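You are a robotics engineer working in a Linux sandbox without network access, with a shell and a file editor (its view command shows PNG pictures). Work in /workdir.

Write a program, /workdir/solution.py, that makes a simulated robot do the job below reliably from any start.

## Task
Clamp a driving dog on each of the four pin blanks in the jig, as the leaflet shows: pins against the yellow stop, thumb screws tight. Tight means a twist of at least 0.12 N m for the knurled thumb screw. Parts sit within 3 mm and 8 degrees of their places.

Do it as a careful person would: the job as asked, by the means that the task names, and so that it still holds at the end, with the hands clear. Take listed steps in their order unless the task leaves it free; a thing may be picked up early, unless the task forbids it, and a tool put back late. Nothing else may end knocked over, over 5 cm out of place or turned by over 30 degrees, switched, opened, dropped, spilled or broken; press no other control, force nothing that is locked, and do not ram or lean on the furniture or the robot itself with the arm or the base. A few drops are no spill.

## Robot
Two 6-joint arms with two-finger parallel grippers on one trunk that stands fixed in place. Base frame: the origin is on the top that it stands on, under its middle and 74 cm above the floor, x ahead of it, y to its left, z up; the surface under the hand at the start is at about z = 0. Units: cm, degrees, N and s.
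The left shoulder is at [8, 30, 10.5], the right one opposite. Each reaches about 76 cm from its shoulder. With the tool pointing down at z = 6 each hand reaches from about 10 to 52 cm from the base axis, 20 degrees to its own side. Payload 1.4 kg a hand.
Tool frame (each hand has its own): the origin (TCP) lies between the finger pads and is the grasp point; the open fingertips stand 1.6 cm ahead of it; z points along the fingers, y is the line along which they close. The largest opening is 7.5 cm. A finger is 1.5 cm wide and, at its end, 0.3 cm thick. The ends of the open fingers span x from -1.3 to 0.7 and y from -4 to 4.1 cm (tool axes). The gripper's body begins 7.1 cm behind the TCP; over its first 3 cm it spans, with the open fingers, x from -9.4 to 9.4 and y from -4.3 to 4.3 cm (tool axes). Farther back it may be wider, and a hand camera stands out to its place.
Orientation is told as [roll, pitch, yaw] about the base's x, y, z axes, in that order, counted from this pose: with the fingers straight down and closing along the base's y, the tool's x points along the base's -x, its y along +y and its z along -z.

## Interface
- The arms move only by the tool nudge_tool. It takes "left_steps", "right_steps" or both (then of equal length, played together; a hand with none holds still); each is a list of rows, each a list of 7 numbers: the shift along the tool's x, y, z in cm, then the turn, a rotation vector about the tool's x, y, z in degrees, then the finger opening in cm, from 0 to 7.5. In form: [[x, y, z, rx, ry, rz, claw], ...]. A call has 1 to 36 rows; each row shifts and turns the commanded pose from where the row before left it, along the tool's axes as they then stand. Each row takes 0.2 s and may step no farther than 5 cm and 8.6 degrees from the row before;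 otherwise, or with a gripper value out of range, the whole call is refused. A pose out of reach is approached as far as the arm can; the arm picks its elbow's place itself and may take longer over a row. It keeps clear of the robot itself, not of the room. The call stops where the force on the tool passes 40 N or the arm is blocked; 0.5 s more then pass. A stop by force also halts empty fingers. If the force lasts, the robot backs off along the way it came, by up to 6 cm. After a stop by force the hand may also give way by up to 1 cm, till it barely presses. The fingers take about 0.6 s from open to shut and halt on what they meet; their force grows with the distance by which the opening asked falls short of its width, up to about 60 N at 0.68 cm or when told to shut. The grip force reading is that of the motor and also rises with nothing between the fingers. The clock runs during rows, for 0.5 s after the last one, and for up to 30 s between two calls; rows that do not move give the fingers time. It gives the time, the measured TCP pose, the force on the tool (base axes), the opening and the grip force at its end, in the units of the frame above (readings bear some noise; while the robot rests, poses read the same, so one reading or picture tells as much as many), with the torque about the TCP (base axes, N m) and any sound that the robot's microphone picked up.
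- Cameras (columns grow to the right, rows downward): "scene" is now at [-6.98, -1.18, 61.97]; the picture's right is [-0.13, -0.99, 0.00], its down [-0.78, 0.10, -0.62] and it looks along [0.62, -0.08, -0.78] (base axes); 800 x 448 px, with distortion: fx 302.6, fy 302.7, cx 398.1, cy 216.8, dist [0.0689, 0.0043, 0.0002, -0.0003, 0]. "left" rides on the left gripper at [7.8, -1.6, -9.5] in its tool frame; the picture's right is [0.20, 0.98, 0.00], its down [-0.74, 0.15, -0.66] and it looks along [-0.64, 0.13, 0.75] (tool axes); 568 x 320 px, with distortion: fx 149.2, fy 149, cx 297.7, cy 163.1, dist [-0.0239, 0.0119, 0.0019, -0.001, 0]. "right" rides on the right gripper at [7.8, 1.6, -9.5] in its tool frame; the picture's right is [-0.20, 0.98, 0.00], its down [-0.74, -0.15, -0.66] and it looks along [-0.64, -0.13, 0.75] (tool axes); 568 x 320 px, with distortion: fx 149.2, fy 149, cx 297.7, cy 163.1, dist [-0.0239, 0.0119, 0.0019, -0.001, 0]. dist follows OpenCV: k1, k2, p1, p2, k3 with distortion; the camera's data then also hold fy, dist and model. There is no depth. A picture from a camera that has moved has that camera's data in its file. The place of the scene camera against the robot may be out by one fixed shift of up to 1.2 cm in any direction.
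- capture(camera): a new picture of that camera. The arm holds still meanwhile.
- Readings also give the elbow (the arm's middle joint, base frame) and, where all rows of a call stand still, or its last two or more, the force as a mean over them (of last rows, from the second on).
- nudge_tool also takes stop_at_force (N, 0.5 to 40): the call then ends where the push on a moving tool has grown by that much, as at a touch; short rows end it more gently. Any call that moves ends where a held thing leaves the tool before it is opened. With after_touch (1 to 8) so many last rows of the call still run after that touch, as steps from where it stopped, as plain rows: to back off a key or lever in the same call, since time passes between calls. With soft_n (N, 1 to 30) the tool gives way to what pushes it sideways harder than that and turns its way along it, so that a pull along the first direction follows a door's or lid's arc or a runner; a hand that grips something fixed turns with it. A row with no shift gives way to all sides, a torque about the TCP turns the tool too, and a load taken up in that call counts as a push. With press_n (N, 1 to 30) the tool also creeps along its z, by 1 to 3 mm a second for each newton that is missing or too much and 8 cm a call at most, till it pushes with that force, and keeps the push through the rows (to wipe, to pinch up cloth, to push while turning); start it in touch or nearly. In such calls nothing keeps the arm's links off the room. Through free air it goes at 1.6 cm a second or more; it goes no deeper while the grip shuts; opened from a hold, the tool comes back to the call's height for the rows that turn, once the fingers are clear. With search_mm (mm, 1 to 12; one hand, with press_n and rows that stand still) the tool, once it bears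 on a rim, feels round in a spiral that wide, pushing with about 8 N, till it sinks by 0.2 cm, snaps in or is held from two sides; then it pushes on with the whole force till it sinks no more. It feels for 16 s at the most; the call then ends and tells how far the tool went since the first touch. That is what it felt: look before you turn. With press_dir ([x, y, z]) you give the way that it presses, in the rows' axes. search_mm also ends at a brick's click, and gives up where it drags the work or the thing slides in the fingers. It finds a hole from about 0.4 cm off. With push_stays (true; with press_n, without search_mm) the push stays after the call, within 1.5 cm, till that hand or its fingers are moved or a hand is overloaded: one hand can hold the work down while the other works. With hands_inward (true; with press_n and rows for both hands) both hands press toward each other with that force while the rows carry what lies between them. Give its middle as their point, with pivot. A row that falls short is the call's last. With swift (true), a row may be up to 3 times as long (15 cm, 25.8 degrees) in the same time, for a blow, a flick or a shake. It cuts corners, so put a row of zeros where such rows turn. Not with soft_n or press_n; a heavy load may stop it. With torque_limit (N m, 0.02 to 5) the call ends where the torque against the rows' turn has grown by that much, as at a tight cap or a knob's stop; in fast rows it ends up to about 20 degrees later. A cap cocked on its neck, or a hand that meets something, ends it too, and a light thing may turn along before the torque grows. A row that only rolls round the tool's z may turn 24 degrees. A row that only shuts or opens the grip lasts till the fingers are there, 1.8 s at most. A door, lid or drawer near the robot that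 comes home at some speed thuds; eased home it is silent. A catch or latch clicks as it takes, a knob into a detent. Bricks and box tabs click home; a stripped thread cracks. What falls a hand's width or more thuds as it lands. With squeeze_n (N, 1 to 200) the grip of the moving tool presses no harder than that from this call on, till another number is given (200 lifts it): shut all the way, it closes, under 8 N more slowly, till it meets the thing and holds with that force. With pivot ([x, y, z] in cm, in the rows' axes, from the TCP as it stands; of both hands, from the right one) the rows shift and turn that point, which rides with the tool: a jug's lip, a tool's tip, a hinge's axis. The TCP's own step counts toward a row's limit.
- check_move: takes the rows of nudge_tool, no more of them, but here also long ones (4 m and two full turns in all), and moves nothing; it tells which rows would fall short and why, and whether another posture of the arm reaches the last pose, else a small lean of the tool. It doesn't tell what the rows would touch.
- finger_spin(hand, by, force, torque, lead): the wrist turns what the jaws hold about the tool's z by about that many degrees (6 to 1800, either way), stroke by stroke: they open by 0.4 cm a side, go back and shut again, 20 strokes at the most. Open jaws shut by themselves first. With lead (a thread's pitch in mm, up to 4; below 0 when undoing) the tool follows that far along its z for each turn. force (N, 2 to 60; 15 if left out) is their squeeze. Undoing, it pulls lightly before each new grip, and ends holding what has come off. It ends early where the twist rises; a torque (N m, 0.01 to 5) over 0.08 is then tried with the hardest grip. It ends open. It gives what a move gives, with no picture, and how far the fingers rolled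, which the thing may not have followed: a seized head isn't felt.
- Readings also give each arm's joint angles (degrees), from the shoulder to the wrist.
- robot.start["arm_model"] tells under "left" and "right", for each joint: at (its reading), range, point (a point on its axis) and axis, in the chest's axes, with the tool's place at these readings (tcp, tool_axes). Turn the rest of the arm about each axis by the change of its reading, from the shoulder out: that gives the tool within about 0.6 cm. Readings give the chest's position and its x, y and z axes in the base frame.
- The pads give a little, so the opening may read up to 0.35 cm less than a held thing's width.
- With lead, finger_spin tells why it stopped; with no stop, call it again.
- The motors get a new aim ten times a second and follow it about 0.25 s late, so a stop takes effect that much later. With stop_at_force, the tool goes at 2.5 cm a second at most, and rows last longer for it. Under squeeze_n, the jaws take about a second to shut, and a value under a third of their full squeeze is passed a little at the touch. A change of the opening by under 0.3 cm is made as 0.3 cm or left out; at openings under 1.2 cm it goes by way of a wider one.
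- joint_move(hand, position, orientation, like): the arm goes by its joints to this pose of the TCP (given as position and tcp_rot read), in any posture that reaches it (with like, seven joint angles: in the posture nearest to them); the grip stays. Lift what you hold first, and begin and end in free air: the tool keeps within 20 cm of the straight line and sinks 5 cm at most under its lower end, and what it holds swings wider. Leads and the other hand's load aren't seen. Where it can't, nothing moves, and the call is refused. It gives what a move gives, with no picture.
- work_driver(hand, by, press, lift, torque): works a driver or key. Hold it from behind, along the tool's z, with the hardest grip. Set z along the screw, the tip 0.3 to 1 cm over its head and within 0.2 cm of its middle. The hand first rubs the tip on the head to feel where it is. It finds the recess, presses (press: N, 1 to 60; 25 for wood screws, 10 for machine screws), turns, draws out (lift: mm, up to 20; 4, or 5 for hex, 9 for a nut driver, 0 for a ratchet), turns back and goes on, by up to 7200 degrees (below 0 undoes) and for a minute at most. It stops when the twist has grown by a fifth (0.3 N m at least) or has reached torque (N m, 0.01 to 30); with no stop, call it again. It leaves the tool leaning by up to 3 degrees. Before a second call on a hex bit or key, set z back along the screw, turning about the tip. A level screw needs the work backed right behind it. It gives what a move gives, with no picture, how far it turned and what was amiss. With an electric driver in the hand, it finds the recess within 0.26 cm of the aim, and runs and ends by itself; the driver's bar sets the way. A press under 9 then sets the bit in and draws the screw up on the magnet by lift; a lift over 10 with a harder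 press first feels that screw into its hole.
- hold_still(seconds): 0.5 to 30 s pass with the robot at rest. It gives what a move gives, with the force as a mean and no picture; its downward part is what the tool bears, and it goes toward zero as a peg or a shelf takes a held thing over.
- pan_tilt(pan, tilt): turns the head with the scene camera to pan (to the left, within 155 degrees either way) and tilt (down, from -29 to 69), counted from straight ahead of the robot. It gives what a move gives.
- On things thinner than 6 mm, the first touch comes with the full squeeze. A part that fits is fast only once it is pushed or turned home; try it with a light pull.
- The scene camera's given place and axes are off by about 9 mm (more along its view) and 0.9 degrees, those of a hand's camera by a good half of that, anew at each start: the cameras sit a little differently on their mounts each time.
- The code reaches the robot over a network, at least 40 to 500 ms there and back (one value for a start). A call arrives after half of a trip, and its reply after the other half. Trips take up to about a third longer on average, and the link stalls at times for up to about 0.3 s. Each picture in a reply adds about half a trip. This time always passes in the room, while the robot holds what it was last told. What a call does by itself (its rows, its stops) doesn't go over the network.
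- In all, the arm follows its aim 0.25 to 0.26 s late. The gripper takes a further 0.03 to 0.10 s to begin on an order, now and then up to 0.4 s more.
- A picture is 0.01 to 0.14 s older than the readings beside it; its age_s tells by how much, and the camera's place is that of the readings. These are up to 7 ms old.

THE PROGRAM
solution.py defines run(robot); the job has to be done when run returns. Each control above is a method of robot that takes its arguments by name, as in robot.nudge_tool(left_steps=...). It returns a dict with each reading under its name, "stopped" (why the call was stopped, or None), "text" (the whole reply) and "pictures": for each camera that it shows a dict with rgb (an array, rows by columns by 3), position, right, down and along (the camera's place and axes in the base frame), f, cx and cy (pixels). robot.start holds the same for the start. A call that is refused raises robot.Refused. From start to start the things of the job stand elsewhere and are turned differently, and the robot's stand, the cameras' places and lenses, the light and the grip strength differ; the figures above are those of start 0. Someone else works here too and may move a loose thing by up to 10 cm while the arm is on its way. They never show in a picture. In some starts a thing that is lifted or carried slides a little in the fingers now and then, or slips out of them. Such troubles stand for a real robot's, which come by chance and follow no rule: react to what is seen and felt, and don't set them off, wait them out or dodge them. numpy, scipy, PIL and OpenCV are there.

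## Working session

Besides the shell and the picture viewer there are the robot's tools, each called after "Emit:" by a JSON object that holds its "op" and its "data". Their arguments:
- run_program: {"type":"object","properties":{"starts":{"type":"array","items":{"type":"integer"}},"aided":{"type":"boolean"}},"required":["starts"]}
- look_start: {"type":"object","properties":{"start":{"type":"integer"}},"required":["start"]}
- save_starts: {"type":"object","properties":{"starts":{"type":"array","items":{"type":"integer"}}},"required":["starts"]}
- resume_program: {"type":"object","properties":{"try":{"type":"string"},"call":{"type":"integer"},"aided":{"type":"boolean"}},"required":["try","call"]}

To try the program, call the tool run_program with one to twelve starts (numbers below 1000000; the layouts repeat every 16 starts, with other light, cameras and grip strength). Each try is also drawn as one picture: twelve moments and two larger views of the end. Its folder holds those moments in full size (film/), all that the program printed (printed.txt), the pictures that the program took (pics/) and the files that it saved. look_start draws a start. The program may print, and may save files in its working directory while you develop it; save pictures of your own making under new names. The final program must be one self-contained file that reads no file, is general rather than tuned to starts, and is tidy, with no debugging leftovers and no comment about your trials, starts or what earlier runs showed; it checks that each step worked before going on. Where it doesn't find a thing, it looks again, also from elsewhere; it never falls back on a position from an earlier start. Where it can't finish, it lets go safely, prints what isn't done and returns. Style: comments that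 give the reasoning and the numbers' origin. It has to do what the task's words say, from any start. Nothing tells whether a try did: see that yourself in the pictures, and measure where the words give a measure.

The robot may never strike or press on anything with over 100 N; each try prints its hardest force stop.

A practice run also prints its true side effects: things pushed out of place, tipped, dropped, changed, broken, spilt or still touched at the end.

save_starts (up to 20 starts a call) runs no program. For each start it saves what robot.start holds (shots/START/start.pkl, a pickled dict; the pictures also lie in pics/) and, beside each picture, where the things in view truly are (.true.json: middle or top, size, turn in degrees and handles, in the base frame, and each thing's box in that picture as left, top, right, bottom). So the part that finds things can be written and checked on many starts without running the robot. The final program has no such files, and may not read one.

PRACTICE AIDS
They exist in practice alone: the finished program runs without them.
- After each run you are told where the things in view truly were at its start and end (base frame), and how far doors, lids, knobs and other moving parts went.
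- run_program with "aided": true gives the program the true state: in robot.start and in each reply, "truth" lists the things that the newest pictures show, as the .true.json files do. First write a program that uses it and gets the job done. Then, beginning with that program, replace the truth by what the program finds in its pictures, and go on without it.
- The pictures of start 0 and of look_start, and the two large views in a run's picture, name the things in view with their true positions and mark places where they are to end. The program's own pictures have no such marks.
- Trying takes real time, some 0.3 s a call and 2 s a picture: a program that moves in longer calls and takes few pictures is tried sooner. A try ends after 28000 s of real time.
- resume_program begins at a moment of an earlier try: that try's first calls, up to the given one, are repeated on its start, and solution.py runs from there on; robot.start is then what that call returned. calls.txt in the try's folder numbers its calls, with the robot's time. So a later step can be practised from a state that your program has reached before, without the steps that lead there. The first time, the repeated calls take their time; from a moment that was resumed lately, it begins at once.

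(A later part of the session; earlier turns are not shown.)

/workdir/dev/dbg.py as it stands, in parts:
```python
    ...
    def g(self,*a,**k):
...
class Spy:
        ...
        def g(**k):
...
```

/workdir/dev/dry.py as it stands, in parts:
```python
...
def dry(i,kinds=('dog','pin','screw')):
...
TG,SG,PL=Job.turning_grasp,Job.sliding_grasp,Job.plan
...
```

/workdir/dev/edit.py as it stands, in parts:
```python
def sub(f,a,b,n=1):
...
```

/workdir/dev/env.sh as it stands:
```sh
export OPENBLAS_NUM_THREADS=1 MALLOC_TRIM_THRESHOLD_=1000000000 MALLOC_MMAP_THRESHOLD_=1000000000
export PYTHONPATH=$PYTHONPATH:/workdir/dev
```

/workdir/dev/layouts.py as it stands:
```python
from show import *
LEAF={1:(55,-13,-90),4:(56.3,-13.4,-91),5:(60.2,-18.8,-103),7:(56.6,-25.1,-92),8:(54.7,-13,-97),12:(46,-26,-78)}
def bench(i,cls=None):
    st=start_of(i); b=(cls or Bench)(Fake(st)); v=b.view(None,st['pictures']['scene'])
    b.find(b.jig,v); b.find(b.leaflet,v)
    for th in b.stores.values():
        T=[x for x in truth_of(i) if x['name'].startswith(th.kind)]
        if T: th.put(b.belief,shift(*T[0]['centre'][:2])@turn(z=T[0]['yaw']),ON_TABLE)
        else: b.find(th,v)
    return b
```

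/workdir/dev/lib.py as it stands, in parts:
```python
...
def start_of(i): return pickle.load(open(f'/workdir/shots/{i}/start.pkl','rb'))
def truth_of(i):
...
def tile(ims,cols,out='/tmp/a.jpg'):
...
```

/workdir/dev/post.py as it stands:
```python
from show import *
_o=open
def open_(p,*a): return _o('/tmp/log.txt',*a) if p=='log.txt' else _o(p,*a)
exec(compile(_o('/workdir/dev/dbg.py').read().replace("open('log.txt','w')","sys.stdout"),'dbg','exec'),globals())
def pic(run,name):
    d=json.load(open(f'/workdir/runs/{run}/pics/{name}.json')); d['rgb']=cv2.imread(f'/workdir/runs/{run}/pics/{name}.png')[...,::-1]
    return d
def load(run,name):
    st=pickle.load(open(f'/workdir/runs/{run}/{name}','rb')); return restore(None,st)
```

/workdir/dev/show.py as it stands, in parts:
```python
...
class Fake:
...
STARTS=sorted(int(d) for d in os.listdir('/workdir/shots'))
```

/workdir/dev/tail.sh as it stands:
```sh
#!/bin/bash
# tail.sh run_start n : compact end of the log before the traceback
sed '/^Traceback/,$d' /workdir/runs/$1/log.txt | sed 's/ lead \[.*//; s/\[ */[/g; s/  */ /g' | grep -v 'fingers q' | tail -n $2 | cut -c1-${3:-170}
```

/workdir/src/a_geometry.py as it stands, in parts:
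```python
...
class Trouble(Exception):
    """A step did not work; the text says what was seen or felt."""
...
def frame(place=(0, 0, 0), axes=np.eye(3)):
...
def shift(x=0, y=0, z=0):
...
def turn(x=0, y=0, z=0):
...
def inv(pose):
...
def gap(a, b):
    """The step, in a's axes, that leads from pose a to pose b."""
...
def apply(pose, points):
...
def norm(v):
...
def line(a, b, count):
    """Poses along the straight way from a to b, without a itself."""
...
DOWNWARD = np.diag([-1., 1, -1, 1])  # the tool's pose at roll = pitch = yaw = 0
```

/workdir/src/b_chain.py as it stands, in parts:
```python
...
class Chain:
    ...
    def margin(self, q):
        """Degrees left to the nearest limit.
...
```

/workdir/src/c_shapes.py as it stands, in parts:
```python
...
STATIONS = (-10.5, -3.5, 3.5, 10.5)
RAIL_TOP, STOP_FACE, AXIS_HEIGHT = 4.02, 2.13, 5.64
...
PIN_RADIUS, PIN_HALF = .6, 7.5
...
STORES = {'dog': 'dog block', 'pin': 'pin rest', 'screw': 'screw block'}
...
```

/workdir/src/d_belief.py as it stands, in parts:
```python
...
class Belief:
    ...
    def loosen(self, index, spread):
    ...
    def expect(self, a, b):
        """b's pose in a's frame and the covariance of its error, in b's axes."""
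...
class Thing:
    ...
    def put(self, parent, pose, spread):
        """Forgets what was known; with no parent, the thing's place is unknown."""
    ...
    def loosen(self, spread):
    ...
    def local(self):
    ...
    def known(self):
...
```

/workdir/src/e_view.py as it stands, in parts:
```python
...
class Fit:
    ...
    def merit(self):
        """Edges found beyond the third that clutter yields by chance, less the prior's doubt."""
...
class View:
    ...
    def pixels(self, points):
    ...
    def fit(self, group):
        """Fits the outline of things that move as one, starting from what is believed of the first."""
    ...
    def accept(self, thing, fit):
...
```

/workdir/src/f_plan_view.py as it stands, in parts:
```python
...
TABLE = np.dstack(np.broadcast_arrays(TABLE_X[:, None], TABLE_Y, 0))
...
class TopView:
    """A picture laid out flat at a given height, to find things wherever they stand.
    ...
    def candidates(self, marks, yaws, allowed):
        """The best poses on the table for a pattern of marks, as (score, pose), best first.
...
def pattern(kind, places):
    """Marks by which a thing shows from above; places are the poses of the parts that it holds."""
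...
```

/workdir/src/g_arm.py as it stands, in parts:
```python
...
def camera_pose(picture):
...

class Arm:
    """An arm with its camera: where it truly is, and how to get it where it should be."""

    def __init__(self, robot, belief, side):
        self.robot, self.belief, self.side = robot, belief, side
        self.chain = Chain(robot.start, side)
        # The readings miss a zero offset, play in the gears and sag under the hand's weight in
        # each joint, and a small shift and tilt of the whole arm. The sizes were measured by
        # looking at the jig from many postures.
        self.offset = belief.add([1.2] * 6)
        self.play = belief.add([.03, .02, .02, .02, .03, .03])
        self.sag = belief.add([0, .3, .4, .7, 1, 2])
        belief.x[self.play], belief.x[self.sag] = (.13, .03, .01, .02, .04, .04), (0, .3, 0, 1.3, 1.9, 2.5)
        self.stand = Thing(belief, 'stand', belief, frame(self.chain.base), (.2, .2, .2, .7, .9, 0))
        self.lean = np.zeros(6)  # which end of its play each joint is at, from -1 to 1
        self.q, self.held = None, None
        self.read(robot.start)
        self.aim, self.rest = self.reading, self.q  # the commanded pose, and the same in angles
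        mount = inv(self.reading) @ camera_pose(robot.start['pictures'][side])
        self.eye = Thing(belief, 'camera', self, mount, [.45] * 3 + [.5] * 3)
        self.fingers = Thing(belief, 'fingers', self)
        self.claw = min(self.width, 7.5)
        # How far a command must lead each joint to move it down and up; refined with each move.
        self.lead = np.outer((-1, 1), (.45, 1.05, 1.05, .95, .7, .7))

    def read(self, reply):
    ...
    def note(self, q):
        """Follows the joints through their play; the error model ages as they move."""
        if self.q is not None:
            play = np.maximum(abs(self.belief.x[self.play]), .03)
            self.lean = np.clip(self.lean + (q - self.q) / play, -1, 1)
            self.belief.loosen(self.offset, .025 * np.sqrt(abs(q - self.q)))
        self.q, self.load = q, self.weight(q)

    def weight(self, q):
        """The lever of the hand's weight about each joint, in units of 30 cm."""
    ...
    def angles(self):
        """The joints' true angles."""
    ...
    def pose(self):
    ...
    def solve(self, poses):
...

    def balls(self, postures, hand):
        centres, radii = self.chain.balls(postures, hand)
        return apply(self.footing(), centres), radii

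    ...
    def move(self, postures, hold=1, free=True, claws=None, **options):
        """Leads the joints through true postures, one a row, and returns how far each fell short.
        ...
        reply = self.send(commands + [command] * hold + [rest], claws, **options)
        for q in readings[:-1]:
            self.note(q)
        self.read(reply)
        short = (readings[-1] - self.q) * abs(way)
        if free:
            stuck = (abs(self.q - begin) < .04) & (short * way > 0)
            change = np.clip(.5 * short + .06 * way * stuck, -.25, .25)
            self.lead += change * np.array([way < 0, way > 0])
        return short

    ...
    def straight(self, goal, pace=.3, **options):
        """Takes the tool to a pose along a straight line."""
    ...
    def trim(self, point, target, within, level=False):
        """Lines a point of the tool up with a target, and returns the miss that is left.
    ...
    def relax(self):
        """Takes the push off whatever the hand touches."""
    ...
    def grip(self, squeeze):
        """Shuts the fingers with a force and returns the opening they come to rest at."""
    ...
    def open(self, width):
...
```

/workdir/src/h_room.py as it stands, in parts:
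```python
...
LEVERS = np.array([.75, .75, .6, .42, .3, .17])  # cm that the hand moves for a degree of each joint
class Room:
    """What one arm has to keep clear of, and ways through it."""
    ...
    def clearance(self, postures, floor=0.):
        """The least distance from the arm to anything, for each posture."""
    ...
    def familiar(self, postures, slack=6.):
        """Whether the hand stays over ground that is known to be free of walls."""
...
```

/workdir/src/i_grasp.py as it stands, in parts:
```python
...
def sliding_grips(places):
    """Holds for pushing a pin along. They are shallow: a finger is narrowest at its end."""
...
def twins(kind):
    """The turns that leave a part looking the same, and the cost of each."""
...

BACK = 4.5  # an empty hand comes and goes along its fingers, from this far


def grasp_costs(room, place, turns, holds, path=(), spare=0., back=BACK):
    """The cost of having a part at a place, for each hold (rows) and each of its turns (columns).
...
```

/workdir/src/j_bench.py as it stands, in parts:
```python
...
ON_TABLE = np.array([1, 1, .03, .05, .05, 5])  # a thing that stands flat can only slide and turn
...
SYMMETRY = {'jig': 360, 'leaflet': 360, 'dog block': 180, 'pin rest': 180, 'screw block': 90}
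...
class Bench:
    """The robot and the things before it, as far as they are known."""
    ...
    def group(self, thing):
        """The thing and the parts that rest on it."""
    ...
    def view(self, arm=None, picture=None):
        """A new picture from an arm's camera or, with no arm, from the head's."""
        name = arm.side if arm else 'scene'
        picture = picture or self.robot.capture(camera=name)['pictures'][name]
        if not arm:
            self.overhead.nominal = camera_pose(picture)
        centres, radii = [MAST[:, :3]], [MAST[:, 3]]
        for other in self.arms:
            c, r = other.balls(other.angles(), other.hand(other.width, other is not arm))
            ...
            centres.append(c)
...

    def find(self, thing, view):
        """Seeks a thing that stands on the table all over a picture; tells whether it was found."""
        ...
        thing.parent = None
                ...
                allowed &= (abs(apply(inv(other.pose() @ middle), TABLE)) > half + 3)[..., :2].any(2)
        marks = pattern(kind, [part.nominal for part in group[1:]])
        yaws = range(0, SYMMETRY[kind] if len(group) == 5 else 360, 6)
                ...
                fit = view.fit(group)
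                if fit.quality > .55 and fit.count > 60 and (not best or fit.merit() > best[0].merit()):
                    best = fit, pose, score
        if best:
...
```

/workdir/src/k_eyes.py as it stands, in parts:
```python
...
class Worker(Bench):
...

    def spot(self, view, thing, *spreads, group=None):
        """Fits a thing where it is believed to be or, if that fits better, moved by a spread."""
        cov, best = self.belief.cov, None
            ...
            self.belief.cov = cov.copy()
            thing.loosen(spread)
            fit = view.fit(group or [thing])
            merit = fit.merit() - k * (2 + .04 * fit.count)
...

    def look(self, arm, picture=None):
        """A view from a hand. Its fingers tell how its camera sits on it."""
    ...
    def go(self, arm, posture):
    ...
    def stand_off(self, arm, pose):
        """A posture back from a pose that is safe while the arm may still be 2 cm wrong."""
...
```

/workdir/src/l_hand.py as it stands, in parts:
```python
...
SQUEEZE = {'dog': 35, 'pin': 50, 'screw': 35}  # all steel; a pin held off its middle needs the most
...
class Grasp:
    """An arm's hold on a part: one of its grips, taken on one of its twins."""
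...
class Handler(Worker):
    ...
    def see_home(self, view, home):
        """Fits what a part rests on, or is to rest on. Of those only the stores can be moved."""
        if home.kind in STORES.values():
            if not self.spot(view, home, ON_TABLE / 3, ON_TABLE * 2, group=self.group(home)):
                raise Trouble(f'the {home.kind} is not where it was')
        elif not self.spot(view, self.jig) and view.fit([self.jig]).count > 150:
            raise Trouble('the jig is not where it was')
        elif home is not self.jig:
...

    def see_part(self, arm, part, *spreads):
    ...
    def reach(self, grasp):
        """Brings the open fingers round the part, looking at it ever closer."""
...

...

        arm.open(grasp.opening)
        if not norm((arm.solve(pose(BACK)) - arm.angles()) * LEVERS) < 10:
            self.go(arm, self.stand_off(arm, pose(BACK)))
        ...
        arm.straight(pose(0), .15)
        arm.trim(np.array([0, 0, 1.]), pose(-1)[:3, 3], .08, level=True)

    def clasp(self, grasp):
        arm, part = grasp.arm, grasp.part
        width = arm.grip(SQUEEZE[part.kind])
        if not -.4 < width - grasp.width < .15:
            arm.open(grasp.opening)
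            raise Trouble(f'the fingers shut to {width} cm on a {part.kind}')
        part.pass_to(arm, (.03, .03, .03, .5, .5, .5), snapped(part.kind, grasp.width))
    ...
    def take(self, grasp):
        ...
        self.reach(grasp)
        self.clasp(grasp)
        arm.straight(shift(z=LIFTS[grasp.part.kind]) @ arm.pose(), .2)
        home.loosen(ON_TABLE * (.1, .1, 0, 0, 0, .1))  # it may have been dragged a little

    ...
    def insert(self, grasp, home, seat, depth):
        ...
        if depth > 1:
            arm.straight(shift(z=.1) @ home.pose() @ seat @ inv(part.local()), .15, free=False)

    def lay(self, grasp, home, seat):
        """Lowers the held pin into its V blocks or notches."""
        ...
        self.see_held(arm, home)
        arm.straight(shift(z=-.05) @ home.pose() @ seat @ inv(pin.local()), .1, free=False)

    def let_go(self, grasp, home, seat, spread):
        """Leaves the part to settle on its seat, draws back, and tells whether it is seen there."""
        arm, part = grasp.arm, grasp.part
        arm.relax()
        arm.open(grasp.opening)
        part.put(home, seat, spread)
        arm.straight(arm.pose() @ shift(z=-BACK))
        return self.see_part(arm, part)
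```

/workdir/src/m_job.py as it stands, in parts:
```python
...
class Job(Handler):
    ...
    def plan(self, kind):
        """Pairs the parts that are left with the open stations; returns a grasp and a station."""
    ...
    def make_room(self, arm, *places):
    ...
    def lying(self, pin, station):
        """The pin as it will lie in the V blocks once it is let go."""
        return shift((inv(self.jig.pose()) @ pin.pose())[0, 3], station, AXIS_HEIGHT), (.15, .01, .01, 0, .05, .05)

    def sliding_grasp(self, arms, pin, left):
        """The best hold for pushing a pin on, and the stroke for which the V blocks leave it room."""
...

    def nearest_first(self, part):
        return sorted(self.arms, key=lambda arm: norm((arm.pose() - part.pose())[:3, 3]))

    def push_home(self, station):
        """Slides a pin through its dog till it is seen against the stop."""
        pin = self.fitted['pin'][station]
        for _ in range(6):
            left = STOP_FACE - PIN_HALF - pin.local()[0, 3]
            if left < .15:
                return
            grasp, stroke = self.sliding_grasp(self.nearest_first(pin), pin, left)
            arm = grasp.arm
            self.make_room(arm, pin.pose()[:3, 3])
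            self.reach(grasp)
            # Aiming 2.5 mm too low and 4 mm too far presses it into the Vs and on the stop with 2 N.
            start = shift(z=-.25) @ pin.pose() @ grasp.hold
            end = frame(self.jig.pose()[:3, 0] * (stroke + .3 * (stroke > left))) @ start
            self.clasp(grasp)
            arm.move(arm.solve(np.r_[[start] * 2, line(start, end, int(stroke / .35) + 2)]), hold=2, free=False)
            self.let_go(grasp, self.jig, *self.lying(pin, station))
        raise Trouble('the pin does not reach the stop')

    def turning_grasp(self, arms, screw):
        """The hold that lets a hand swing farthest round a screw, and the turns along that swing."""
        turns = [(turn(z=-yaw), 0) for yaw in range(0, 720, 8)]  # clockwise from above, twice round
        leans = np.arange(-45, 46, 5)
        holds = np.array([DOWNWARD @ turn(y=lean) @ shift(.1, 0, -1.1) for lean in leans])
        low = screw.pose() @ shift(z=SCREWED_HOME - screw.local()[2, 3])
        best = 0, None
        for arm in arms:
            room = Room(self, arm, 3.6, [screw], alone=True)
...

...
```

```bash
cd /workdir; . dev/env.sh; cat > /tmp/t.py <<'E'
from post import *
for run in ('17','21','10'):
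    r=f'020_start{run}'; j=load(r,'trouble.pkl'); a=j.arms[0]
    names=sorted(f[-13:-5] for f in glob.glob(f'/workdir/runs/{r}/pics/*_left.json'))
    for n in names[-2:]:
        j=load(r,'trouble.pkl'); a=j.arms[0]
        v=Bench.view.__closure__[1].cell_contents(j,a,pic(r,n)) if 0 else j.view(a,pic(r,n))
        e,c=j.belief.expect(v.eye,j.jig); 
        j.belief.loosen(a.offset,.7); x=j.belief.x.copy(); was=a.pose()
        f=v.fit([j.jig]); v.accept(j.jig,f)
        print(run,n,'q',round(f.quality,2),'offs',(j.belief.x-x)[a.offset],'tool',gap(was,a.pose()),'lean',a.lean,'play',x[a.play],'sd',np.sqrt(np.diag(c)))
R=pickle.load(open(f'/workdir/runs/020_start17/rec.pkl','rb'))
st=pickle.load(open(f'/workdir/runs/020_start17/trouble.pkl','rb'))['start']
T=[r[3] for r in R if r[0]=='read' and r[1]=='right']; mount=inv(T[0])@camera_pose(st['pictures']['right'])
for f in sorted(glob.glob(f'/workdir/runs/020_start17/pics/*right.json'))[:10]:
    C=camera_pose(json.load(open(f))); print(min((gap(t,C@inv(mount)) for t in T),key=lambda g:norm(g[:3])+norm(g[3:])/5))
E
python /tmp/t.py | grep -v '^--'
```

```text
17 182_left q 0.79 offs [-0.48  0.1  -0.28  0.27 -0.03 -0.09] tool [-0.3   0.15 -0.04 -0.1   0.01 -0.38] lean [-1.  1.  1. -1. -1. -1.] play [0.17 0.03 0.02 0.01 0.04 0.04] sd [0.06 0.06 0.07 0.12 0.12 0.11]
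17 184_left q 0.78 offs [-0.48  0.1  -0.28  0.26 -0.03 -0.09] tool [-0.31  0.14 -0.04 -0.1   0.01 -0.39] lean [-1.  1.  1. -1. -1. -1.] play [0.17 0.03 0.02 0.01 0.04 0.04] sd [0.06 0.06 0.07 0.12 0.12 0.11]
21 137_left q 0.82 offs [-0.3   0.21 -0.19  0.09  0.22 -0.05] tool [-0.26  0.12  0.09 -0.24 -0.16 -0.25] lean [-1.    1.    1.   -1.    0.99 -1.  ] play [0.15 0.02 0.02 0.02 0.08 0.01] sd [0.05 0.06 0.06 0.11 0.12 0.09]
21 139_left q 0.83 offs [-0.29  0.2  -0.18  0.07  0.24 -0.04] tool [-0.26  0.12  0.09 -0.24 -0.19 -0.25] lean [-1.    1.    1.   -1.    0.99 -1.  ] play [0.15 0.02 0.02 0.02 0.08 0.01] sd [0.05 0.06 0.06 0.11 0.12 0.09]
10 319_left q 0.72 offs [-0.31 -0.21 -0.15  0.39  0.09  0.02] tool [-0.31  0.14 -0.2  -0.14 -0.17 -0.3 ] lean [-1. -1. -1.  1.  1.  1.] play [0.08 0.   0.01 0.01 0.   0.01] sd [0.04 0.06 0.07 0.11 0.07 0.05]
10 321_left q 0.71 offs [-0.31 -0.2  -0.2   0.44  0.08  0.02] tool [-0.31  0.14 -0.22 -0.15 -0.16 -0.3 ] lean [-1. -1. -1.  1.  1.  1.] play [0.08 0.   0.01 0.01 0.   0.01] sd [0.04 0.06 0.07 0.11 0.07 0.05]
[ 0. -0.  0.  0. -0.  0.]
[-0.01  0.1   0.02  0.01 -0.13  0.11]
[ 0.01  0.1   0.03  0.05 -0.13  0.  ]
[-0.02  0.12 -0.02 -0.01 -0.15  0.08]
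[ 0.05  0.02  0.02 -0.07 -0.07  0.02]
[ 0.05  0.01  0.03 -0.03 -0.06 -0.01]
[ 0.11  0.01  0.02 -0.12 -0.07  0.06]
[ 0.03  0.02  0.04 -0.03 -0.05 -0.03]
[ 0.05 -0.02  0.04  0.11  0.07 -0.05]
[ 0.05  0.01  0.01 -0.09 -0.09  0.01]
```

```bash
cd /workdir; for s in 9 11; do dev/tail.sh 020_start$s 400 | grep -E 'SLIDE|grip|trim|PLAN|pin q.*in jig' | tail -26 | sed 's/moved \[[^]]*\]//' | cut -c1-100; echo; done
```

```text
 grip 1.09
 pin q=0.62 n=78 s=1.0  in jig [-6.63 -3.5 5.64] [57.3 0. 0. ]
SLIDE right stroke 1.36 z [0.17 0. -0.98]
 pin q=0.64 n=69 s=0.0  in jig [-6.62 -3.5 5.64] [57.3 0. -0. ]
 pin q=0.63 n=76 s=0.3  in jig [-6.63 -3.5 5.64] [57.3 0. -0. ]
 trim left 0.058
 grip 1.09
 pin q=0.72 n=70 s=0.1  in jig [-6.5 -3.5 5.64] [57.3 0. -0. ]
SLIDE right stroke 1.23 z [0.17 0. -0.98]
 pin q=0.67 n=66 s=0.1  in jig [-6.49 -3.5 5.64] [57.3 0. -0. ]
 pin q=0.61 n=78 s=0.1  in jig [-6.48 -3.5 5.64] [57.3 0.01 -0. ]
 trim left 0.004
 grip 1.09
 pin q=0.74 n=69 s=0.4  in jig [-6.51 -3.5 5.64] [57.3 0. 0. ]
SLIDE right stroke 1.24 z [0.17 0. -0.98]
 pin q=0.66 n=65 s=0.0  in jig [-6.5 -3.5 5.64] [57.3 0. 0. ]
 pin q=0.60 n=74 s=0.1  in jig [-6.48 -3.5 5.64] [57.3 0.01 -0. ]
 trim left 0.055
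 grip 1.09
 pin q=0.64 n=70 s=0.5  in jig [-6.21 -3.5 5.64] [57.3 0. 0. ]
SLIDE right stroke 0.94 z [0.17 0. -0.98]
 pin q=0.62 n=68 s=0.1  in jig [-6.2 -3.5 5.64] [57.3 0. 0. ]
 pin q=0.60 n=75 s=0.4  in jig [-6.19 -3.5 5.64] [57.3 0. -0. ]
 trim left 0.040
 grip 1.09
 pin q=0.60 n=67 s=0.7  in jig [-5.87 -3.5 5.64] [57.3 -0. 0. ]

 pin q=0.40 n=72 s=0.2  in jig [-5.58 3.5 5.64] [57.3 -0. 0. ]
 trim left 0.039
 grip 1.1
 pin q=0.48 n=69 s=0.4  in jig [-5.55 3.5 5.64] [57.3 0. 0. ]
SLIDE left stroke 0.28 z [0.17 -0.3 -0.94]
 pin q=0.45 n=70 s=0.0  in jig [-5.53 3.5 5.64] [57.3 -0. 0. ]
 trim left 0.023
 grip 1.1
 pin q=0.41 n=67 s=0.7  in jig [-5.53 3.5 5.64] [57.3 -0. 0. ]
SLIDE left stroke 0.26 z [0.17 -0.3 -0.94]
 pin q=0.40 n=61 s=0.2  in jig [-5.54 3.5 5.64] [57.3 0. 0. ]
 pin q=0.38 n=65 s=0.0  in jig [-5.54 3.5 5.64] [57.3 -0. 0. ]
 trim left 0.038
 grip 1.1
 pin q=0.38 n=68 s=0.3  in jig [-5.53 3.5 5.64] [57.3 0. -0. ]
SLIDE left stroke 0.26 z [0.17 -0.3 -0.94]
 pin q=0.42 n=69 s=0.0  in jig [-5.51 3.5 5.64] [57.3 0. 0. ]
 trim left 0.078
 grip 1.1
 pin q=0.45 n=67 s=2.0  in jig [-5.54 3.5 5.64] [57.3 0. 0. ]
SLIDE left stroke 0.27 z [0.17 -0.3 -0.94]
 pin q=0.35 n=62 s=0.1  in jig [-5.56 3.5 5.64] [57.3 0. 0. ]
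 pin q=0.37 n=71 s=0.0  in jig [-5.55 3.5 5.64] [57.3 0. 0. ]
 trim left 0.040
 grip 1.1
 pin q=0.42 n=68 s=0.4  in jig [-5.52 3.5 5.64] [57.3 0. -0. ]
```

```bash
cd /workdir; dev/tail.sh 020_start9 400 | grep -E -A3 'grip' | grep -E 'grip|move' | tail -22 | cut -c1-130; grep -c . runs/020_start9/log.txt; . dev/env.sh; python - <<'E'
import cv2,numpy as np,pickle
R=pickle.load(open('runs/020_start9/rec.pkl','rb'))
S=[r for r in R if r[0]=='send']
for r in S[-42:]:
    if len(r[2])>=7 or 1: print(len(r[2]),r[4],end='; ')
a=cv2.imread('runs/020_start9/v086.jpg')[250:750,450:1250]; b=cv2.imread('runs/020_start11/v076.jpg')[250:750,450:1250]
cv2.imwrite('/tmp/a.jpg',np.hstack([a,b]))
E
```

```text
 move left n=5 short [-0.07 -0.11 0.2 -0.03 0.06 0.06] q [58.4 28.3 73. 56.4 87.3 61.8] tw 0.02 w 2.29
 grip 1.12
 move right n=4 short [0.08 -0.73 -0.05 -0.39 0. 0.09] q [69.6 39.1 68.6 55.4 83.1 -80.7] tw -0.01 w 1.12
 move right n=23 short [0.1 0.08 -0.17 0.27 -0.1 0.26] q [20.6 -4.6 106.1 73.5 91.5 21.6] tw 0.08 w 1.12
 grip 1.09
 move right n=13 short [-0.3 -0.57 0.94 -9.12 3.71 -0.31] q [19.4 0.5 116.6 63.9 88.2 20.5] tw -0.08 w 1.09
 move right n=5 short [0.06 0.3 -0.2 0.35 -0. -0.04] q [19.2 -1.4 107.5 74.1 88.5 20.5] tw 0.0 w 2.29
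 grip 1.09
 move right n=12 short [-0.22 -0.73 0.88 -4.29 1.41 -0.16] q [19.2 0.5 116.8 59. 90.5 20.4] tw -0.06 w 1.12
 move right n=5 short [-0.11 -0.19 0.22 0.04 -0. -0.52] q [19.9 -1.6 108.5 69.5 90.9 21.2] tw -0.06 w 2.31
 grip 1.09
 move right n=7 short [-0.32 -0.58 0.9 -4.19 1.25 -0.26] q [20.2 -2. 119.1 58.9 90.7 21.3] tw -0.03 w 1.09
 move right n=5 short [-0.24 -0.12 0.14 -0.14 -0. -0.09] q [20.9 -4.1 110.9 69.6 90.8 21.8] tw 0.05 w 2.29
 grip 1.09
 move right n=7 short [-0.24 -0.38 0.74 -3.99 1.23 -0.26] q [20.1 -2. 119.1 58.7 90.7 21.2] tw -0.06 w 1.09
 move right n=5 short [-0.14 0.02 -0.14 0.11 -0. -0.09] q [20.8 -4.2 111.1 69.2 90.7 21.7] tw 0.03 w 2.29
 grip 1.09
 move right n=7 short [-0.11 -0.26 0.78 -3.24 1. -0.08] q [19.9 -2.1 119. 58. 91. 21. ] tw -0.02 w 1.09
 move right n=5 short [0.01 0.03 -0.12 0.17 -0.11 -0.2 ] q [20.6 -4.6 111.2 68.3 91.1 21.6] tw 0.02 w 2.29
 grip 1.09
 move right n=6 short [-0.04 -0.17 0.82 -2.72 0.96 0.03] q [19.9 -2.4 119.2 57.4 91.1 21. ] tw -0.02 w 1.09
 move right n=5 short [0.16 -0.06 0.11 -0.09 -0.09 0.04] q [20.3 -4.9 111.2 68.1 91.2 21.4] tw 0.0 w 2.29
578
15 [-5.2, 0.9, 5.9]; 2 [-4.7, -0.6, 1.2]; 2 [-0.2, 0.6, 0.8]; 7 [0.3, 1.0, -0.2]; 4 [0.6, -0.8, 1.6]; 5 [2.8, 2.6, -0.3]; 6 [1.2, 0.6, 2.7]; 3 [-1.1, 1.0, 1.2]; 2 [-0.8, 0.2, 1.0]; 3 [-2.1, -0.1, 0.9]; 4 [-0.3, 0.4, 1.9]; 10 [-3.3, 1.7, 7.4]; 2 [-2.3, -0.4, 1.5]; 2 [-2.4, -1.2, 1.1]; 7 [-0.2, -0.7, -0.8]; 4 [1.4, -0.4, 2.5]; 5 [0.9, 0.5, -0.3]; 6 [0.4, 0.5, 1.1]; 3 [-0.1, 0.3, 1.8]; 4 [2.3, 1.8, 2.3]; 10 [-1.5, 1.8, 5.6]; 2 [-4.0, -1.3, 0.1]; 2 [-2.7, -0.8, -0.1]; 7 [-2.0, -1.0, -1.7]; 4 [-0.5, -0.7, 1.1]; 5 [0.1, 0.3, -0.6]; 6 [1.0, 0.3, 0.1]; 3 [-0.1, 0.7, 1.1]; 4 [-0.4, 0.3, 1.2]; 10 [-5.1, -0.4, 3.2]; 2 [-0.4, -0.1, 1.9]; 2 [-1.3, -1.8, 1.0]; 7 [-0.2, -1.6, -1.9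]; 4 [1.9, 1.7, 2.6]; 5 [1.1, 1.4, 0.5]; 6 [0.8, 0.5, -0.6]; 3 [-1.4, -0.2, -0.2]; 4 [-1.0, 0.3, -0.6]; 9 [-1.5, -0.5, 4.1]; 2 [-2.2, -0.2, 1.0]; 2 [-0.3, 0.8, -0.2]; 7 [-1.0, -1.6, -1.4]; 
```

View /tmp/a.jpg

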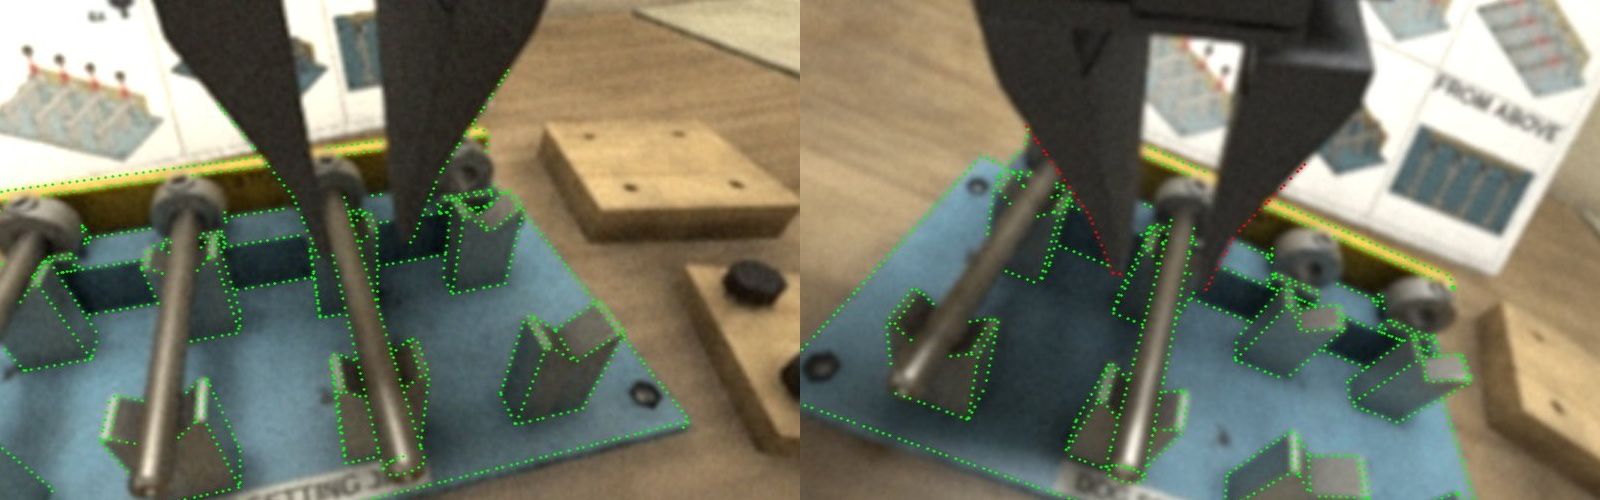

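```bash
cd /workdir/dev; . ./env.sh; python - <<'E'
from edit import sub
# arm: loosen, base play, bounded lead
sub('g_arm.py',"""            self.belief.loosen(self.offset, .025 * np.sqrt(abs(q - self.q)))
        self.q, self.load = q, self.weight(q)
""","""            # No weight holds the base joint at one end of its play, so it is the least sure.
            self.loosen(np.minimum(np.sqrt(abs(q - self.q)) * (.1, .025, .025, .025, .03, .025), .15))
        self.q, self.load = q, self.weight(q)

    def loosen(self, spread):
        self.belief.loosen(self.offset, spread)
""")
sub('g_arm.py',"""        # How far a command must lead each joint to move it down and up; refined with each move.
        self.lead = np.outer((-1, 1), (.45, 1.05, 1.05, .95, .7, .7))
""","""        self.lead = LEAD
""")
sub('g_arm.py',"""            self.lead += change * np.array([way < 0, way > 0])
""","""            self.lead = np.clip(self.lead + change * np.array([way < 0, way > 0]), LEAD - 1, LEAD + 1)
""")
sub('g_arm.py',"""class Arm:
""","""# How far a command must lead each joint to move it down and up, at first; each move refines it.
LEAD = np.outer((-1, 1), (.45, 1.05, 1.05, .95, .7, .7))


class Arm:
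""")
sub('j_bench.py',"""        picture = picture or self.robot.capture(camera=name)['pictures'][name]
""","""        if not picture:
            reply = self.robot.capture(camera=name)
            picture = reply['pictures'][name]
            for other in self.arms:
                other.read(reply)
""")
sub('k_eyes.py',"""    def spot(self, view, thing, *spreads, group=None):
        \"\"\"Fits a thing where it is believed to be or, if that fits better, moved by a spread.\"\"\"""","""    def spot(self, view, thing, *spreads, group=None, doubted=None):
        \"\"\"Fits a thing where it is believed to be or, if that fits better, moved by a spread.

        With doubted, it is that arm's errors that are spread instead.
        \"\"\"""")
sub('k_eyes.py',"            thing.loosen(spread)\n","            (doubted or thing).loosen(spread)\n")
sub('l_hand.py',"""        if home.kind in STORES.values():
            if not self.spot(view, home, ON_TABLE / 3, ON_TABLE * 2, group=self.group(home)):
                raise Trouble(f'the {home.kind} is not where it was')
        elif not self.spot(view, self.jig) and view.fit([self.jig]).count > 150:
""","""        arm, group = view.eye.parent, self.group(home)
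        if home.kind in STORES.values():
            if not (self.spot(view, home, ON_TABLE / 3, ON_TABLE * 2, group=group)
                    or self.spot(view, home, .4, 1.2, group=group, doubted=arm)):
                raise Trouble(f'the {home.kind} is not where it was')
        elif not self.spot(view, self.jig, .4, 1.2, doubted=arm) and view.fit([self.jig]).count > 150:
""")
sub('l_hand.py',"""        arm.trim(np.array([0, 0, 1.]), pose(-1)[:3, 3], .08, level=True)

    def clasp(self, grasp):
        arm, part = grasp.arm, grasp.part
        width = arm.grip(SQUEEZE[part.kind])
""","""        arm.trim(np.array([0, 0, 1.]), pose(-1)[:3, 3], .08, level=True)
        if norm((arm.pose() - pose(0))[:3] @ (0, 0, 1, 1)) > .3:
            raise Trouble(f'the fingers do not get round the {part.kind}')

    def clasp(self, grasp, squeeze):
        arm, part = grasp.arm, grasp.part
        width = arm.grip(squeeze)
""")
sub('l_hand.py',"        self.clasp(grasp)\n","        self.clasp(grasp, SQUEEZE[grasp.part.kind])\n")
sub('l_hand.py',"""            arm.straight(shift(z=.1) @ home.pose() @ seat @ inv(part.local()), .15, free=False)
""","""            arm.straight(shift(z=.1) @ home.pose() @ seat @ inv(part.local()), .15, free=False)
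        arm.relax()
""")
sub('l_hand.py',"""inv(pin.local()), .1, free=False)
""","""inv(pin.local()), .1, free=False)
        arm.relax()
""")
sub('l_hand.py',"""        arm.relax()
        arm.open(grasp.opening)
        part.put""","""        arm.open(grasp.opening)
        part.put""")
s=open('/workdir/src/m_job.py').read()
a=s.index('    def sliding_grasp'); b=s.index('    def nearest_first')
s=s[:a]+'''    def sliding_grasp(self, arms, pin):
        """The best hold for pushing a pin on, and the stroke for which the V blocks leave it room."""
        holds, extra = sliding_grips(np.arange(-9, -6.5, .2) - pin.local()[0, 3])
        turns = twins('pin')
        for stroke, spare in ((2.4, .3), (1.6, .3), (1.2, .15)):
            for arm in arms:
                room = Room(self, arm, 2.3, [pin], alone=True)
                cost = extra[:, None] + sum(grasp_costs(room, pin.pose() @ shift(x), turns, holds, spare=spare)
                                            for x in (0, stroke))
                k, j = np.unravel_index(cost.argmin(), cost.shape)
                if np.isfinite(cost[k, j]):
                    return Grasp(arm, pin, (holds[k], 2 * PIN_RADIUS, 2.3), turns[j][0]), stroke
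        raise Trouble('there is no room to slide the pin')

'''+s[b:]
a=s.index('    def push_home'); b=s.index('    def turning_grasp')
s=s[:a]+'''    def push_home(self, station):
        """Slides a pin through its dog, in strokes, till it is seen against the stop.

        The last stroke aims up to 2 cm too far, which the soft wrist turns into a push of 4 N.
        The fingers open with that push still on, so that they cannot draw the pin back.
        """
        pin = self.fitted['pin'][station]
        for _ in range(6):
            if self.at_stop(pin):
                return
            grasp, stroke = self.sliding_grasp(self.nearest_first(pin), pin)
            arm = grasp.arm
            self.make_room(arm, pin.pose()[:3, 3])
            self.reach(grasp)
            # Pressed into the Vs it would jam, so the hold is light and the stroke rises a little.
            start = pin.pose() @ grasp.hold
            end = frame(self.jig.pose()[:3, :3] @ (stroke, 0, .12)) @ start
            self.clasp(grasp, 9)
            arm.move(arm.solve(line(start, end, 9)), hold=2, free=False)
            self.let_go(grasp, self.jig, *self.lying(pin, station))
        raise Trouble('the pin does not reach the stop')

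    @staticmethod
    def at_stop(pin):
        return STOP_FACE - PIN_HALF - pin.local()[0, 3] < .15

'''+s[b:]
s=s.replace("""        return shift((inv(self.jig.pose()) @ pin.pose())[0, 3], station, AXIS_HEIGHT), (.15, .01, .01, 0, .05, .05)""",
"""        along = min((inv(self.jig.pose()) @ pin.pose())[0, 3], STOP_FACE - PIN_HALF)
        return shift(along, station, AXIS_HEIGHT), (.2, .01, .01, 0, .05, .05)""")
open('/workdir/src/m_job.py','w').write(s)
E
cat > /tmp/t.py <<'E'
from post import *
import dry
j=load('020_start6','trouble.pkl'); a=j.arms[1]
g,y=dry.PL(j,'dog') if 0 else j.plan('dog')
goal=j.stand_off(a,g.part.pose()@g.hold@shift(z=-BACK)); room=j.room(a)
P=np.linspace(a.angles(),goal,12); print(a.pose()[:3,3],a.q,goal); print(room.clearance(P,3),room.familiar(P,12)); print([(t.kind,t.pose()[:2,3],np.degrees(np.arctan2(*t.pose()[1::-1,0])).round()) for t in j.things[:5] if t.known()])
E
python /tmp/t.py | tail -4; head -30 ../runs/020_start6/log.txt | grep -E 'find|view'
```

```text
PLAN dog 3 -> -10.5 right w=3.4 hold [ 0.74 -0.    0.31] z [ 0.5   0.71 -0.5 ]
[ 39.88 -29.46  12.24] [ 0.55 25.48 73.51 81.55 89.38  0.83] [ 26.58  43.95  59.29  19.94  66.02 -14.87]
[ 4.    3.43  1.19 -0.79 -2.48 -2.94 -3.15 -3.1  -2.84 -2.36  0.49  2.2 ] [ True  True  True  True  True  True  True  True  True  True  True  True]
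[('jig', array([ 35.45, -36.87]), np.float64(1.0)), ('leaflet', array([ 58.51, -31.93]), np.float64(-87.0)), ('dog block', array([66.5 ,  7.64]), np.float64(145.0)), ('pin rest', array([33.94, -9.34]), np.float64(66.0)), ('screw block', array([ 26.05, -61.35]), np.float64(13.0))]
-- view 1 left call 0 [39.81 29.42 11.29]
-- view 2 right call 0 [ 39.87 -29.46  12.25]
-- view 3 scene call 0 
   find jig True [ 35.13 -37.06] 0.9
   find leaflet True [ 58.49 -32.01] -86.8
   find dog block False  
   find pin rest True [33.97 -9.32] 65.9
   find screw block True [ 26.05 -61.35] 13.3
-- view 4 scene call 1 
   find dog block False  
-- view 5 left call 2 [39.81 29.42 11.29]
   find dog block True [66.5   7.64] 144.6
```

```bash
cd /workdir/dev; . ./env.sh; cat > stat.py <<'E'
from show import *
out=[]
for i in STARTS[int(sys.argv[1])::2]:
    st=start_of(i); T=truth_of(i); b=Job(Fake(st))
    for a in b.arms: b.look(a,st['pictures'][a.side])
    v=b.view(None,st['pictures']['scene']); b.find(b.jig,v); b.find(b.leaflet,v)
    for a in [None]+b.arms:
        v=b.view(a,st['pictures'][a.side if a else 'scene']); top=TopView(v)
        for th in b.stores.values():
            tr=[x['centre'][:2] for x in T if x['name'].startswith(th.kind)] or [x['centre'][:2] for k in STARTS if k%16==i%16 for x in truth_of(k) if x['name'].startswith(th.kind)]
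            g=b.group(th); allowed=(abs(apply(inv(b.jig.pose()@b.jig.shape.hull[0]),TABLE))>b.jig.shape.hull[1]+3)[...,:2].any(2)
            for _,(score,place) in zip(range(3),top.candidates(pattern(th.kind,[p.nominal for p in g[1:]]),range(0,SYMMETRY[th.kind],6),allowed)):
                if score<.15: break
                best=None
                for pose in (place,place@turn(z=90))[:1+(th.kind=='dog block')]:
                    th.put(b.belief,pose,ON_TABLE); f=v.fit(g)
                    if not best or f.merit()>best.merit(): best=f
                at=(v.eye.pose()@best.pose)[:2,3]
                if best.count>30: out.append((i,a.side if a else 'scene',th.kind,float(norm(at-tr[0])) if tr else -1,score,best.quality,best.count,best.merit(),norm(best.pose[:3,3])))
                th.parent=None
pickle.dump(out,open(f'/tmp/stat{sys.argv[1]}.pkl','wb'))
E
python stat.py 0 & python stat.py 1; wait; python - <<'E'
import pickle,numpy as np
np.set_printoptions(precision=2,suppress=True,linewidth=200)
o=pickle.load(open('/tmp/stat0.pkl','rb'))+pickle.load(open('/tmp/stat1.pkl','rb'))
for k in ('dog block','pin rest','screw block'):
  for cam in ('scene','hand'):
    s=[r for r in o if r[2]==k and (r[1]=='scene')==(cam=='scene')]
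    t=np.array([r[4:] for r in s if 0<=r[3]<2.5]).reshape(-1,5); f=[r for r in s if not 0<=r[3]<2.5]
    print(k,cam,'true',len(t),*(('min',t.min(0),'10%',np.percentile(t,10,0),'med',np.median(t,0)) if len(t) else ()))
    for r in sorted(f,key=lambda r:-r[5])[:3]: print('     false',r[:2],np.array(r[3:]))
E
```

```text
dog block scene true 53 min [  0.37   0.4  127.    12.83  63.71] 10% [  0.41   0.49 168.    35.48  65.48] med [  0.65   0.76 257.    99.53  84.32]
     false (3, 'scene') [  5.33   0.55   0.61 112.    34.38  91.59]
     false (26, 'scene') [ 47.78   0.37   0.52 160.    30.36  83.42]
     false (9, 'scene') [ 44.51   0.38   0.5  147.    24.59  85.45]
dog block hand true 8 min [  0.41   0.61 218.    85.17  33.83] 10% [  0.43   0.67 218.7   85.64  34.03] med [  0.6    0.72 348.5  123.05  40.9 ]
     false (8, 'right') [  2.56   0.44   0.64 117.    38.18  37.61]
     false (28, 'right') [  4.33   0.38   0.6  136.    39.15  35.96]
     false (6, 'left') [74.82  0.23  0.58 96.   24.74 45.25]
pin rest scene true 108 min [  0.6    0.46 243.    59.85  65.48] 10% [  0.65   0.61 274.7   96.14  68.33] med [  0.88   0.71 438.5  169.4   76.63]
pin rest hand true 18 min [  0.5    0.25 211.   -18.87  21.68] 10% [  0.54   0.33 275.3    5.01  21.91] med [  0.71   0.58 609.5  161.2   22.94]
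     false (14, 'right') [  3.17   0.63   0.52 459.    94.8   65.59]
     false (7, 'left') [  4.35   0.67   0.52 729.   155.74  22.39]
     false (30, 'right') [  4.25   0.67   0.48 447.    74.59  65.42]
screw block scene true 49 min [ 0.38  0.6  65.   35.34 67.69] 10% [ 0.42  0.82 81.6  42.2  69.67] med [  0.51   0.92 139.    79.58  75.79]
     false (6, 'scene') [ -1.     0.47   0.94 112.    65.64  90.66]
     false (22, 'scene') [ -1.     0.88   0.93 105.    65.5   89.59]
     false (6, 'scene') [ -1.     0.9    0.93 110.    68.63  90.43]
screw block hand true 44 min [ 0.36  0.71 86.   41.17 23.03] 10% [  0.39   0.77 143.6   69.65  23.19] med [  0.49   0.82 192.5   95.    27.18]
     false (34, 'left') [44.41  0.33  0.61 55.   16.62 50.77]
     false (18, 'right') [ 63.23   0.33   0.53 117.    21.82  85.29]
     false (18, 'right') [ 65.78   0.34   0.52 130.    19.52  88.72]
```

```bash
cd /workdir/dev; . ./env.sh; python - <<'E'
from edit import sub
sub('j_bench.py',"""        marks = pattern(""","""        if before is not None:  # nobody moves it by more than 10 cm at a time
            allowed &= norm(TABLE - before[:3, 3]) < 22
        marks = pattern(""")
sub('j_bench.py',"""                if fit.quality > .55 and fit.count > 60 and (not best or fit.merit() > best[0].merit()):
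""","""                # Clutter can pass either test, but it doesn't do well in both.
                likely = fit.count > 60 and fit.quality + min(score, .5) > 1.05
                if likely and (not best or fit.merit() > best[0].merit()):
""")
sub('l_hand.py',"""        arm.open(grasp.opening)
        if not norm((arm.solve(pose(BACK)) - arm.angles()) * LEVERS) < 10:
            self.go(arm, self.stand_off(arm, pose(BACK)))
            self.see_part(arm, part)
        self.go(arm, arm.solve(pose(BACK)))
        seen = self.see_part(arm, part)
        arm.straight(pose(2.5))
""","""        arm.open(grasp.opening)
        if not norm((arm.solve(arm.behind(pose(0))) - arm.angles()) * LEVERS) < 10:
            self.go(arm, self.stand_off(arm, arm.behind(pose(0))))
            self.see_part(arm, part)
        self.go(arm, arm.solve(arm.behind(pose(0))))
        seen = self.see_part(arm, part)
        arm.straight(arm.behind(pose(0), 2.5))
""")
sub('l_hand.py',"arm.straight(arm.pose() @ shift(z=-BACK))","arm.straight(arm.behind(arm.pose()))")
sub('m_job.py',"arm.straight(arm.pose() @ shift(z=-BACK))","arm.straight(arm.behind(arm.pose()))")
sub('i_grasp.py',"""BACK = 4.5  # an empty hand comes and goes along its fingers, from this far


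""","")
sub('g_arm.py',"""LEAD = np.outer((-1, 1), (.45, 1.05, 1.05, .95, .7, .7))
""","""LEAD = np.outer((-1, 1), (.45, 1.05, 1.05, .95, .7, .7))
BACK = 4.5  # an empty hand comes and goes along its fingers, from this far
""")
sub('g_arm.py',"""    def balls(self, postures, hand):
""","""    def behind(self, pose, back=BACK):
        \"\"\"The pose drawn back along the fingers, as far as the joints' limits allow.\"\"\"
        poses = line(pose, pose @ shift(z=-back), 9)
        return poses[max(np.cumprod(self.chain.margin(self.solve(poses)) > 1).sum() - 1, 0)]

    def balls(self, postures, hand):
""")
E
cat > /tmp/t.py <<'E'
from layouts import *
for i in STARTS:
    j=Job(Fake(start_of(i))); v=j.view(None,j.robot.start['pictures']['scene'])
    r=[t.kind for t in j.things[:5] if not j.find(t,v)]
    T=truth_of(i); e=[(t.kind,round(norm(t.pose()[:2,3]-x['centre'][:2]),1)) for t in j.things[1:5] if t.known() for x in T if x['name'].startswith(t.kind) and norm(t.pose()[:2,3]-x['centre'][:2])>2.3]
    if r or e: print(i,r,e,end='; ')
print()
j=bench(15,Job); a=j.arms[1]; print(a.pose()[:3,3],a.q,[(t.kind,t.pose()[:2,3],np.degrees(np.arctan2(*t.pose()[1::-1,0])).round()) for t in j.things[:5] if t.known()])
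for w in (7.5,2.5): print(Room(j,a,w).clearance(a.angles()[None],3))
E
python /tmp/t.py; python -c "
import cv2,numpy as np
a=[cv2.imread(f'/workdir/shots/{i}/pics/000_scene.png')[:400,150:750] for i in (15,3)]
cv2.imwrite('/tmp/a.jpg',np.hstack(a))"
```

```text
6 ['dog block'] []; 11 ['screw block'] []; 12 ['dog block'] []; 13 ['screw block'] []; 14 ['leaflet'] []; 18 ['leaflet'] []; 22 ['dog block'] []; 28 ['dog block'] []; 30 ['leaflet'] []; 38 ['dog block'] []; 44 ['dog block'] []; 46 ['leaflet'] []; 
[ 37.86 -40.76  12.56] [-16.9   23.94  74.88  81.19  89.41 -15.96] [('jig', array([41.68, -5.55]), np.float64(-90.0)), ('leaflet', array([ 53.98, -24.28]), np.float64(-174.0)), ('dog block', array([16.8, -8.8]), np.float64(175.0)), ('pin rest', array([74.9, 13.6]), np.float64(169.0)), ('screw block', array([22.2, 16.2]), np.float64(-172.0))]
[3.24]
[4.]
```

View /tmp/a.jpg

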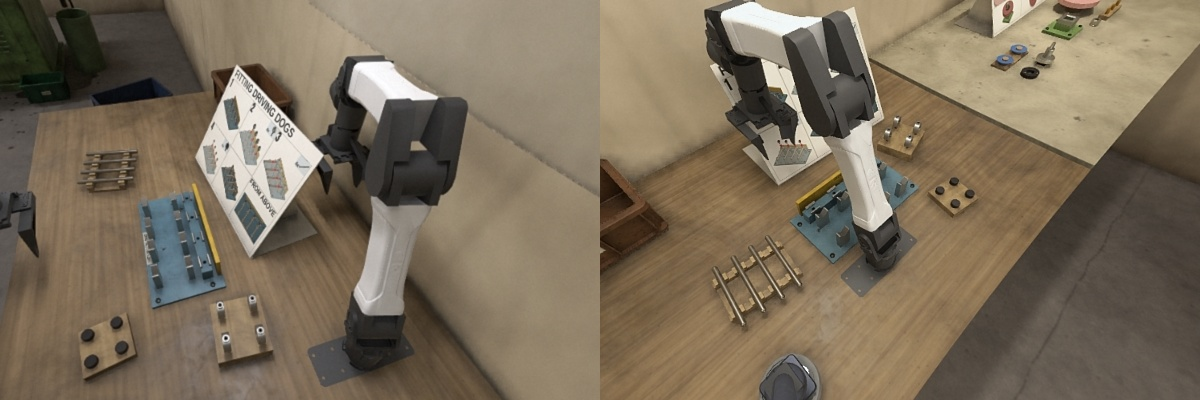

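```bash
cd /workdir/dev; . ./env.sh; cat > /tmp/t.py <<'E'
from layouts import *
ims=[]
for i in (3,12,19,28):
    j=bench(i,Job); v=j.view(None,j.robot.start['pictures']['scene']); a=j.arms[1]
    # shift the camera estimate so that the stores lie where they truly are
    j2=Job(Fake(start_of(i))); v2=j2.view(None,j.robot.start['pictures']['scene']); j2.find(j2.stores['pin'],v2)
    d=j.stores['pin'].pose()[:2,3]-j2.stores['pin'].pose()[:2,3]
    print(i,'jig',j.jig.pose()[:2,3],'corrected',j.jig.pose()[:2,3]+d,np.degrees(np.arctan2(*j.jig.pose()[1::-1,0])).round(1),'base',a.chain.base,'q0',a.q[0].round())
    s=6; im=cv2.resize(np.clip((v.image[...,::-1]/255)**.6*290,0,255).astype(np.uint8),None,fx=s,fy=s,interpolation=cv2.INTER_CUBIC)
    C=inv(v.eye.pose()); px=lambda p:tuple(np.rint((v.pixels(apply(C,p))+.5)*s).astype(int))
    for y in STATIONS:
        cv2.line(im,px(apply(j.jig.pose(),(-16.1,y,5.64))),px(apply(j.jig.pose(),(-12.9,y,5.64))),(0,255,0),2)
    b=np.r_[a.chain.base[:2]-d,0]
    for z in (0,6):
        c=[b+(x,y,z) for x,y in ((-4,-4),(4,-4),(4,4),(-4,4))]
        for k in range(4): cv2.line(im,px(c[k-1]),px(c[k]),(0,0,255),1)
    x,y=px(b+(3,0,5)); ims.append(im[y-230:y+230,x-330:x+330])
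tile(ims,2)
print(a.solve(shift(*a.chain.base[:2])@shift(18,0,18)@turn(y=-15)@DOWNWARD))
E
python /tmp/t.py
```

```text
3 jig [ 24.22 -37.23] corrected [ 25.36 -37.05] 0.2 base [  6.   -29.99   6.42] q0 1.0
12 jig [ 24.67 -36.48] corrected [ 26.08 -36.83] 0.8 base [  6.   -30.     6.41] q0 -78.0
19 jig [ 26.04 -37.14] corrected [ 25.54 -37.38] 0.5 base [  6.02 -29.99   6.41] q0 1.0
28 jig [ 24.39 -36.38] corrected [ 25.39 -36.34] 0.0 base [  5.99 -29.99   6.41] q0 -78.0
[  0.01 -22.43 109.03  78.41  90.01   0.01]
```

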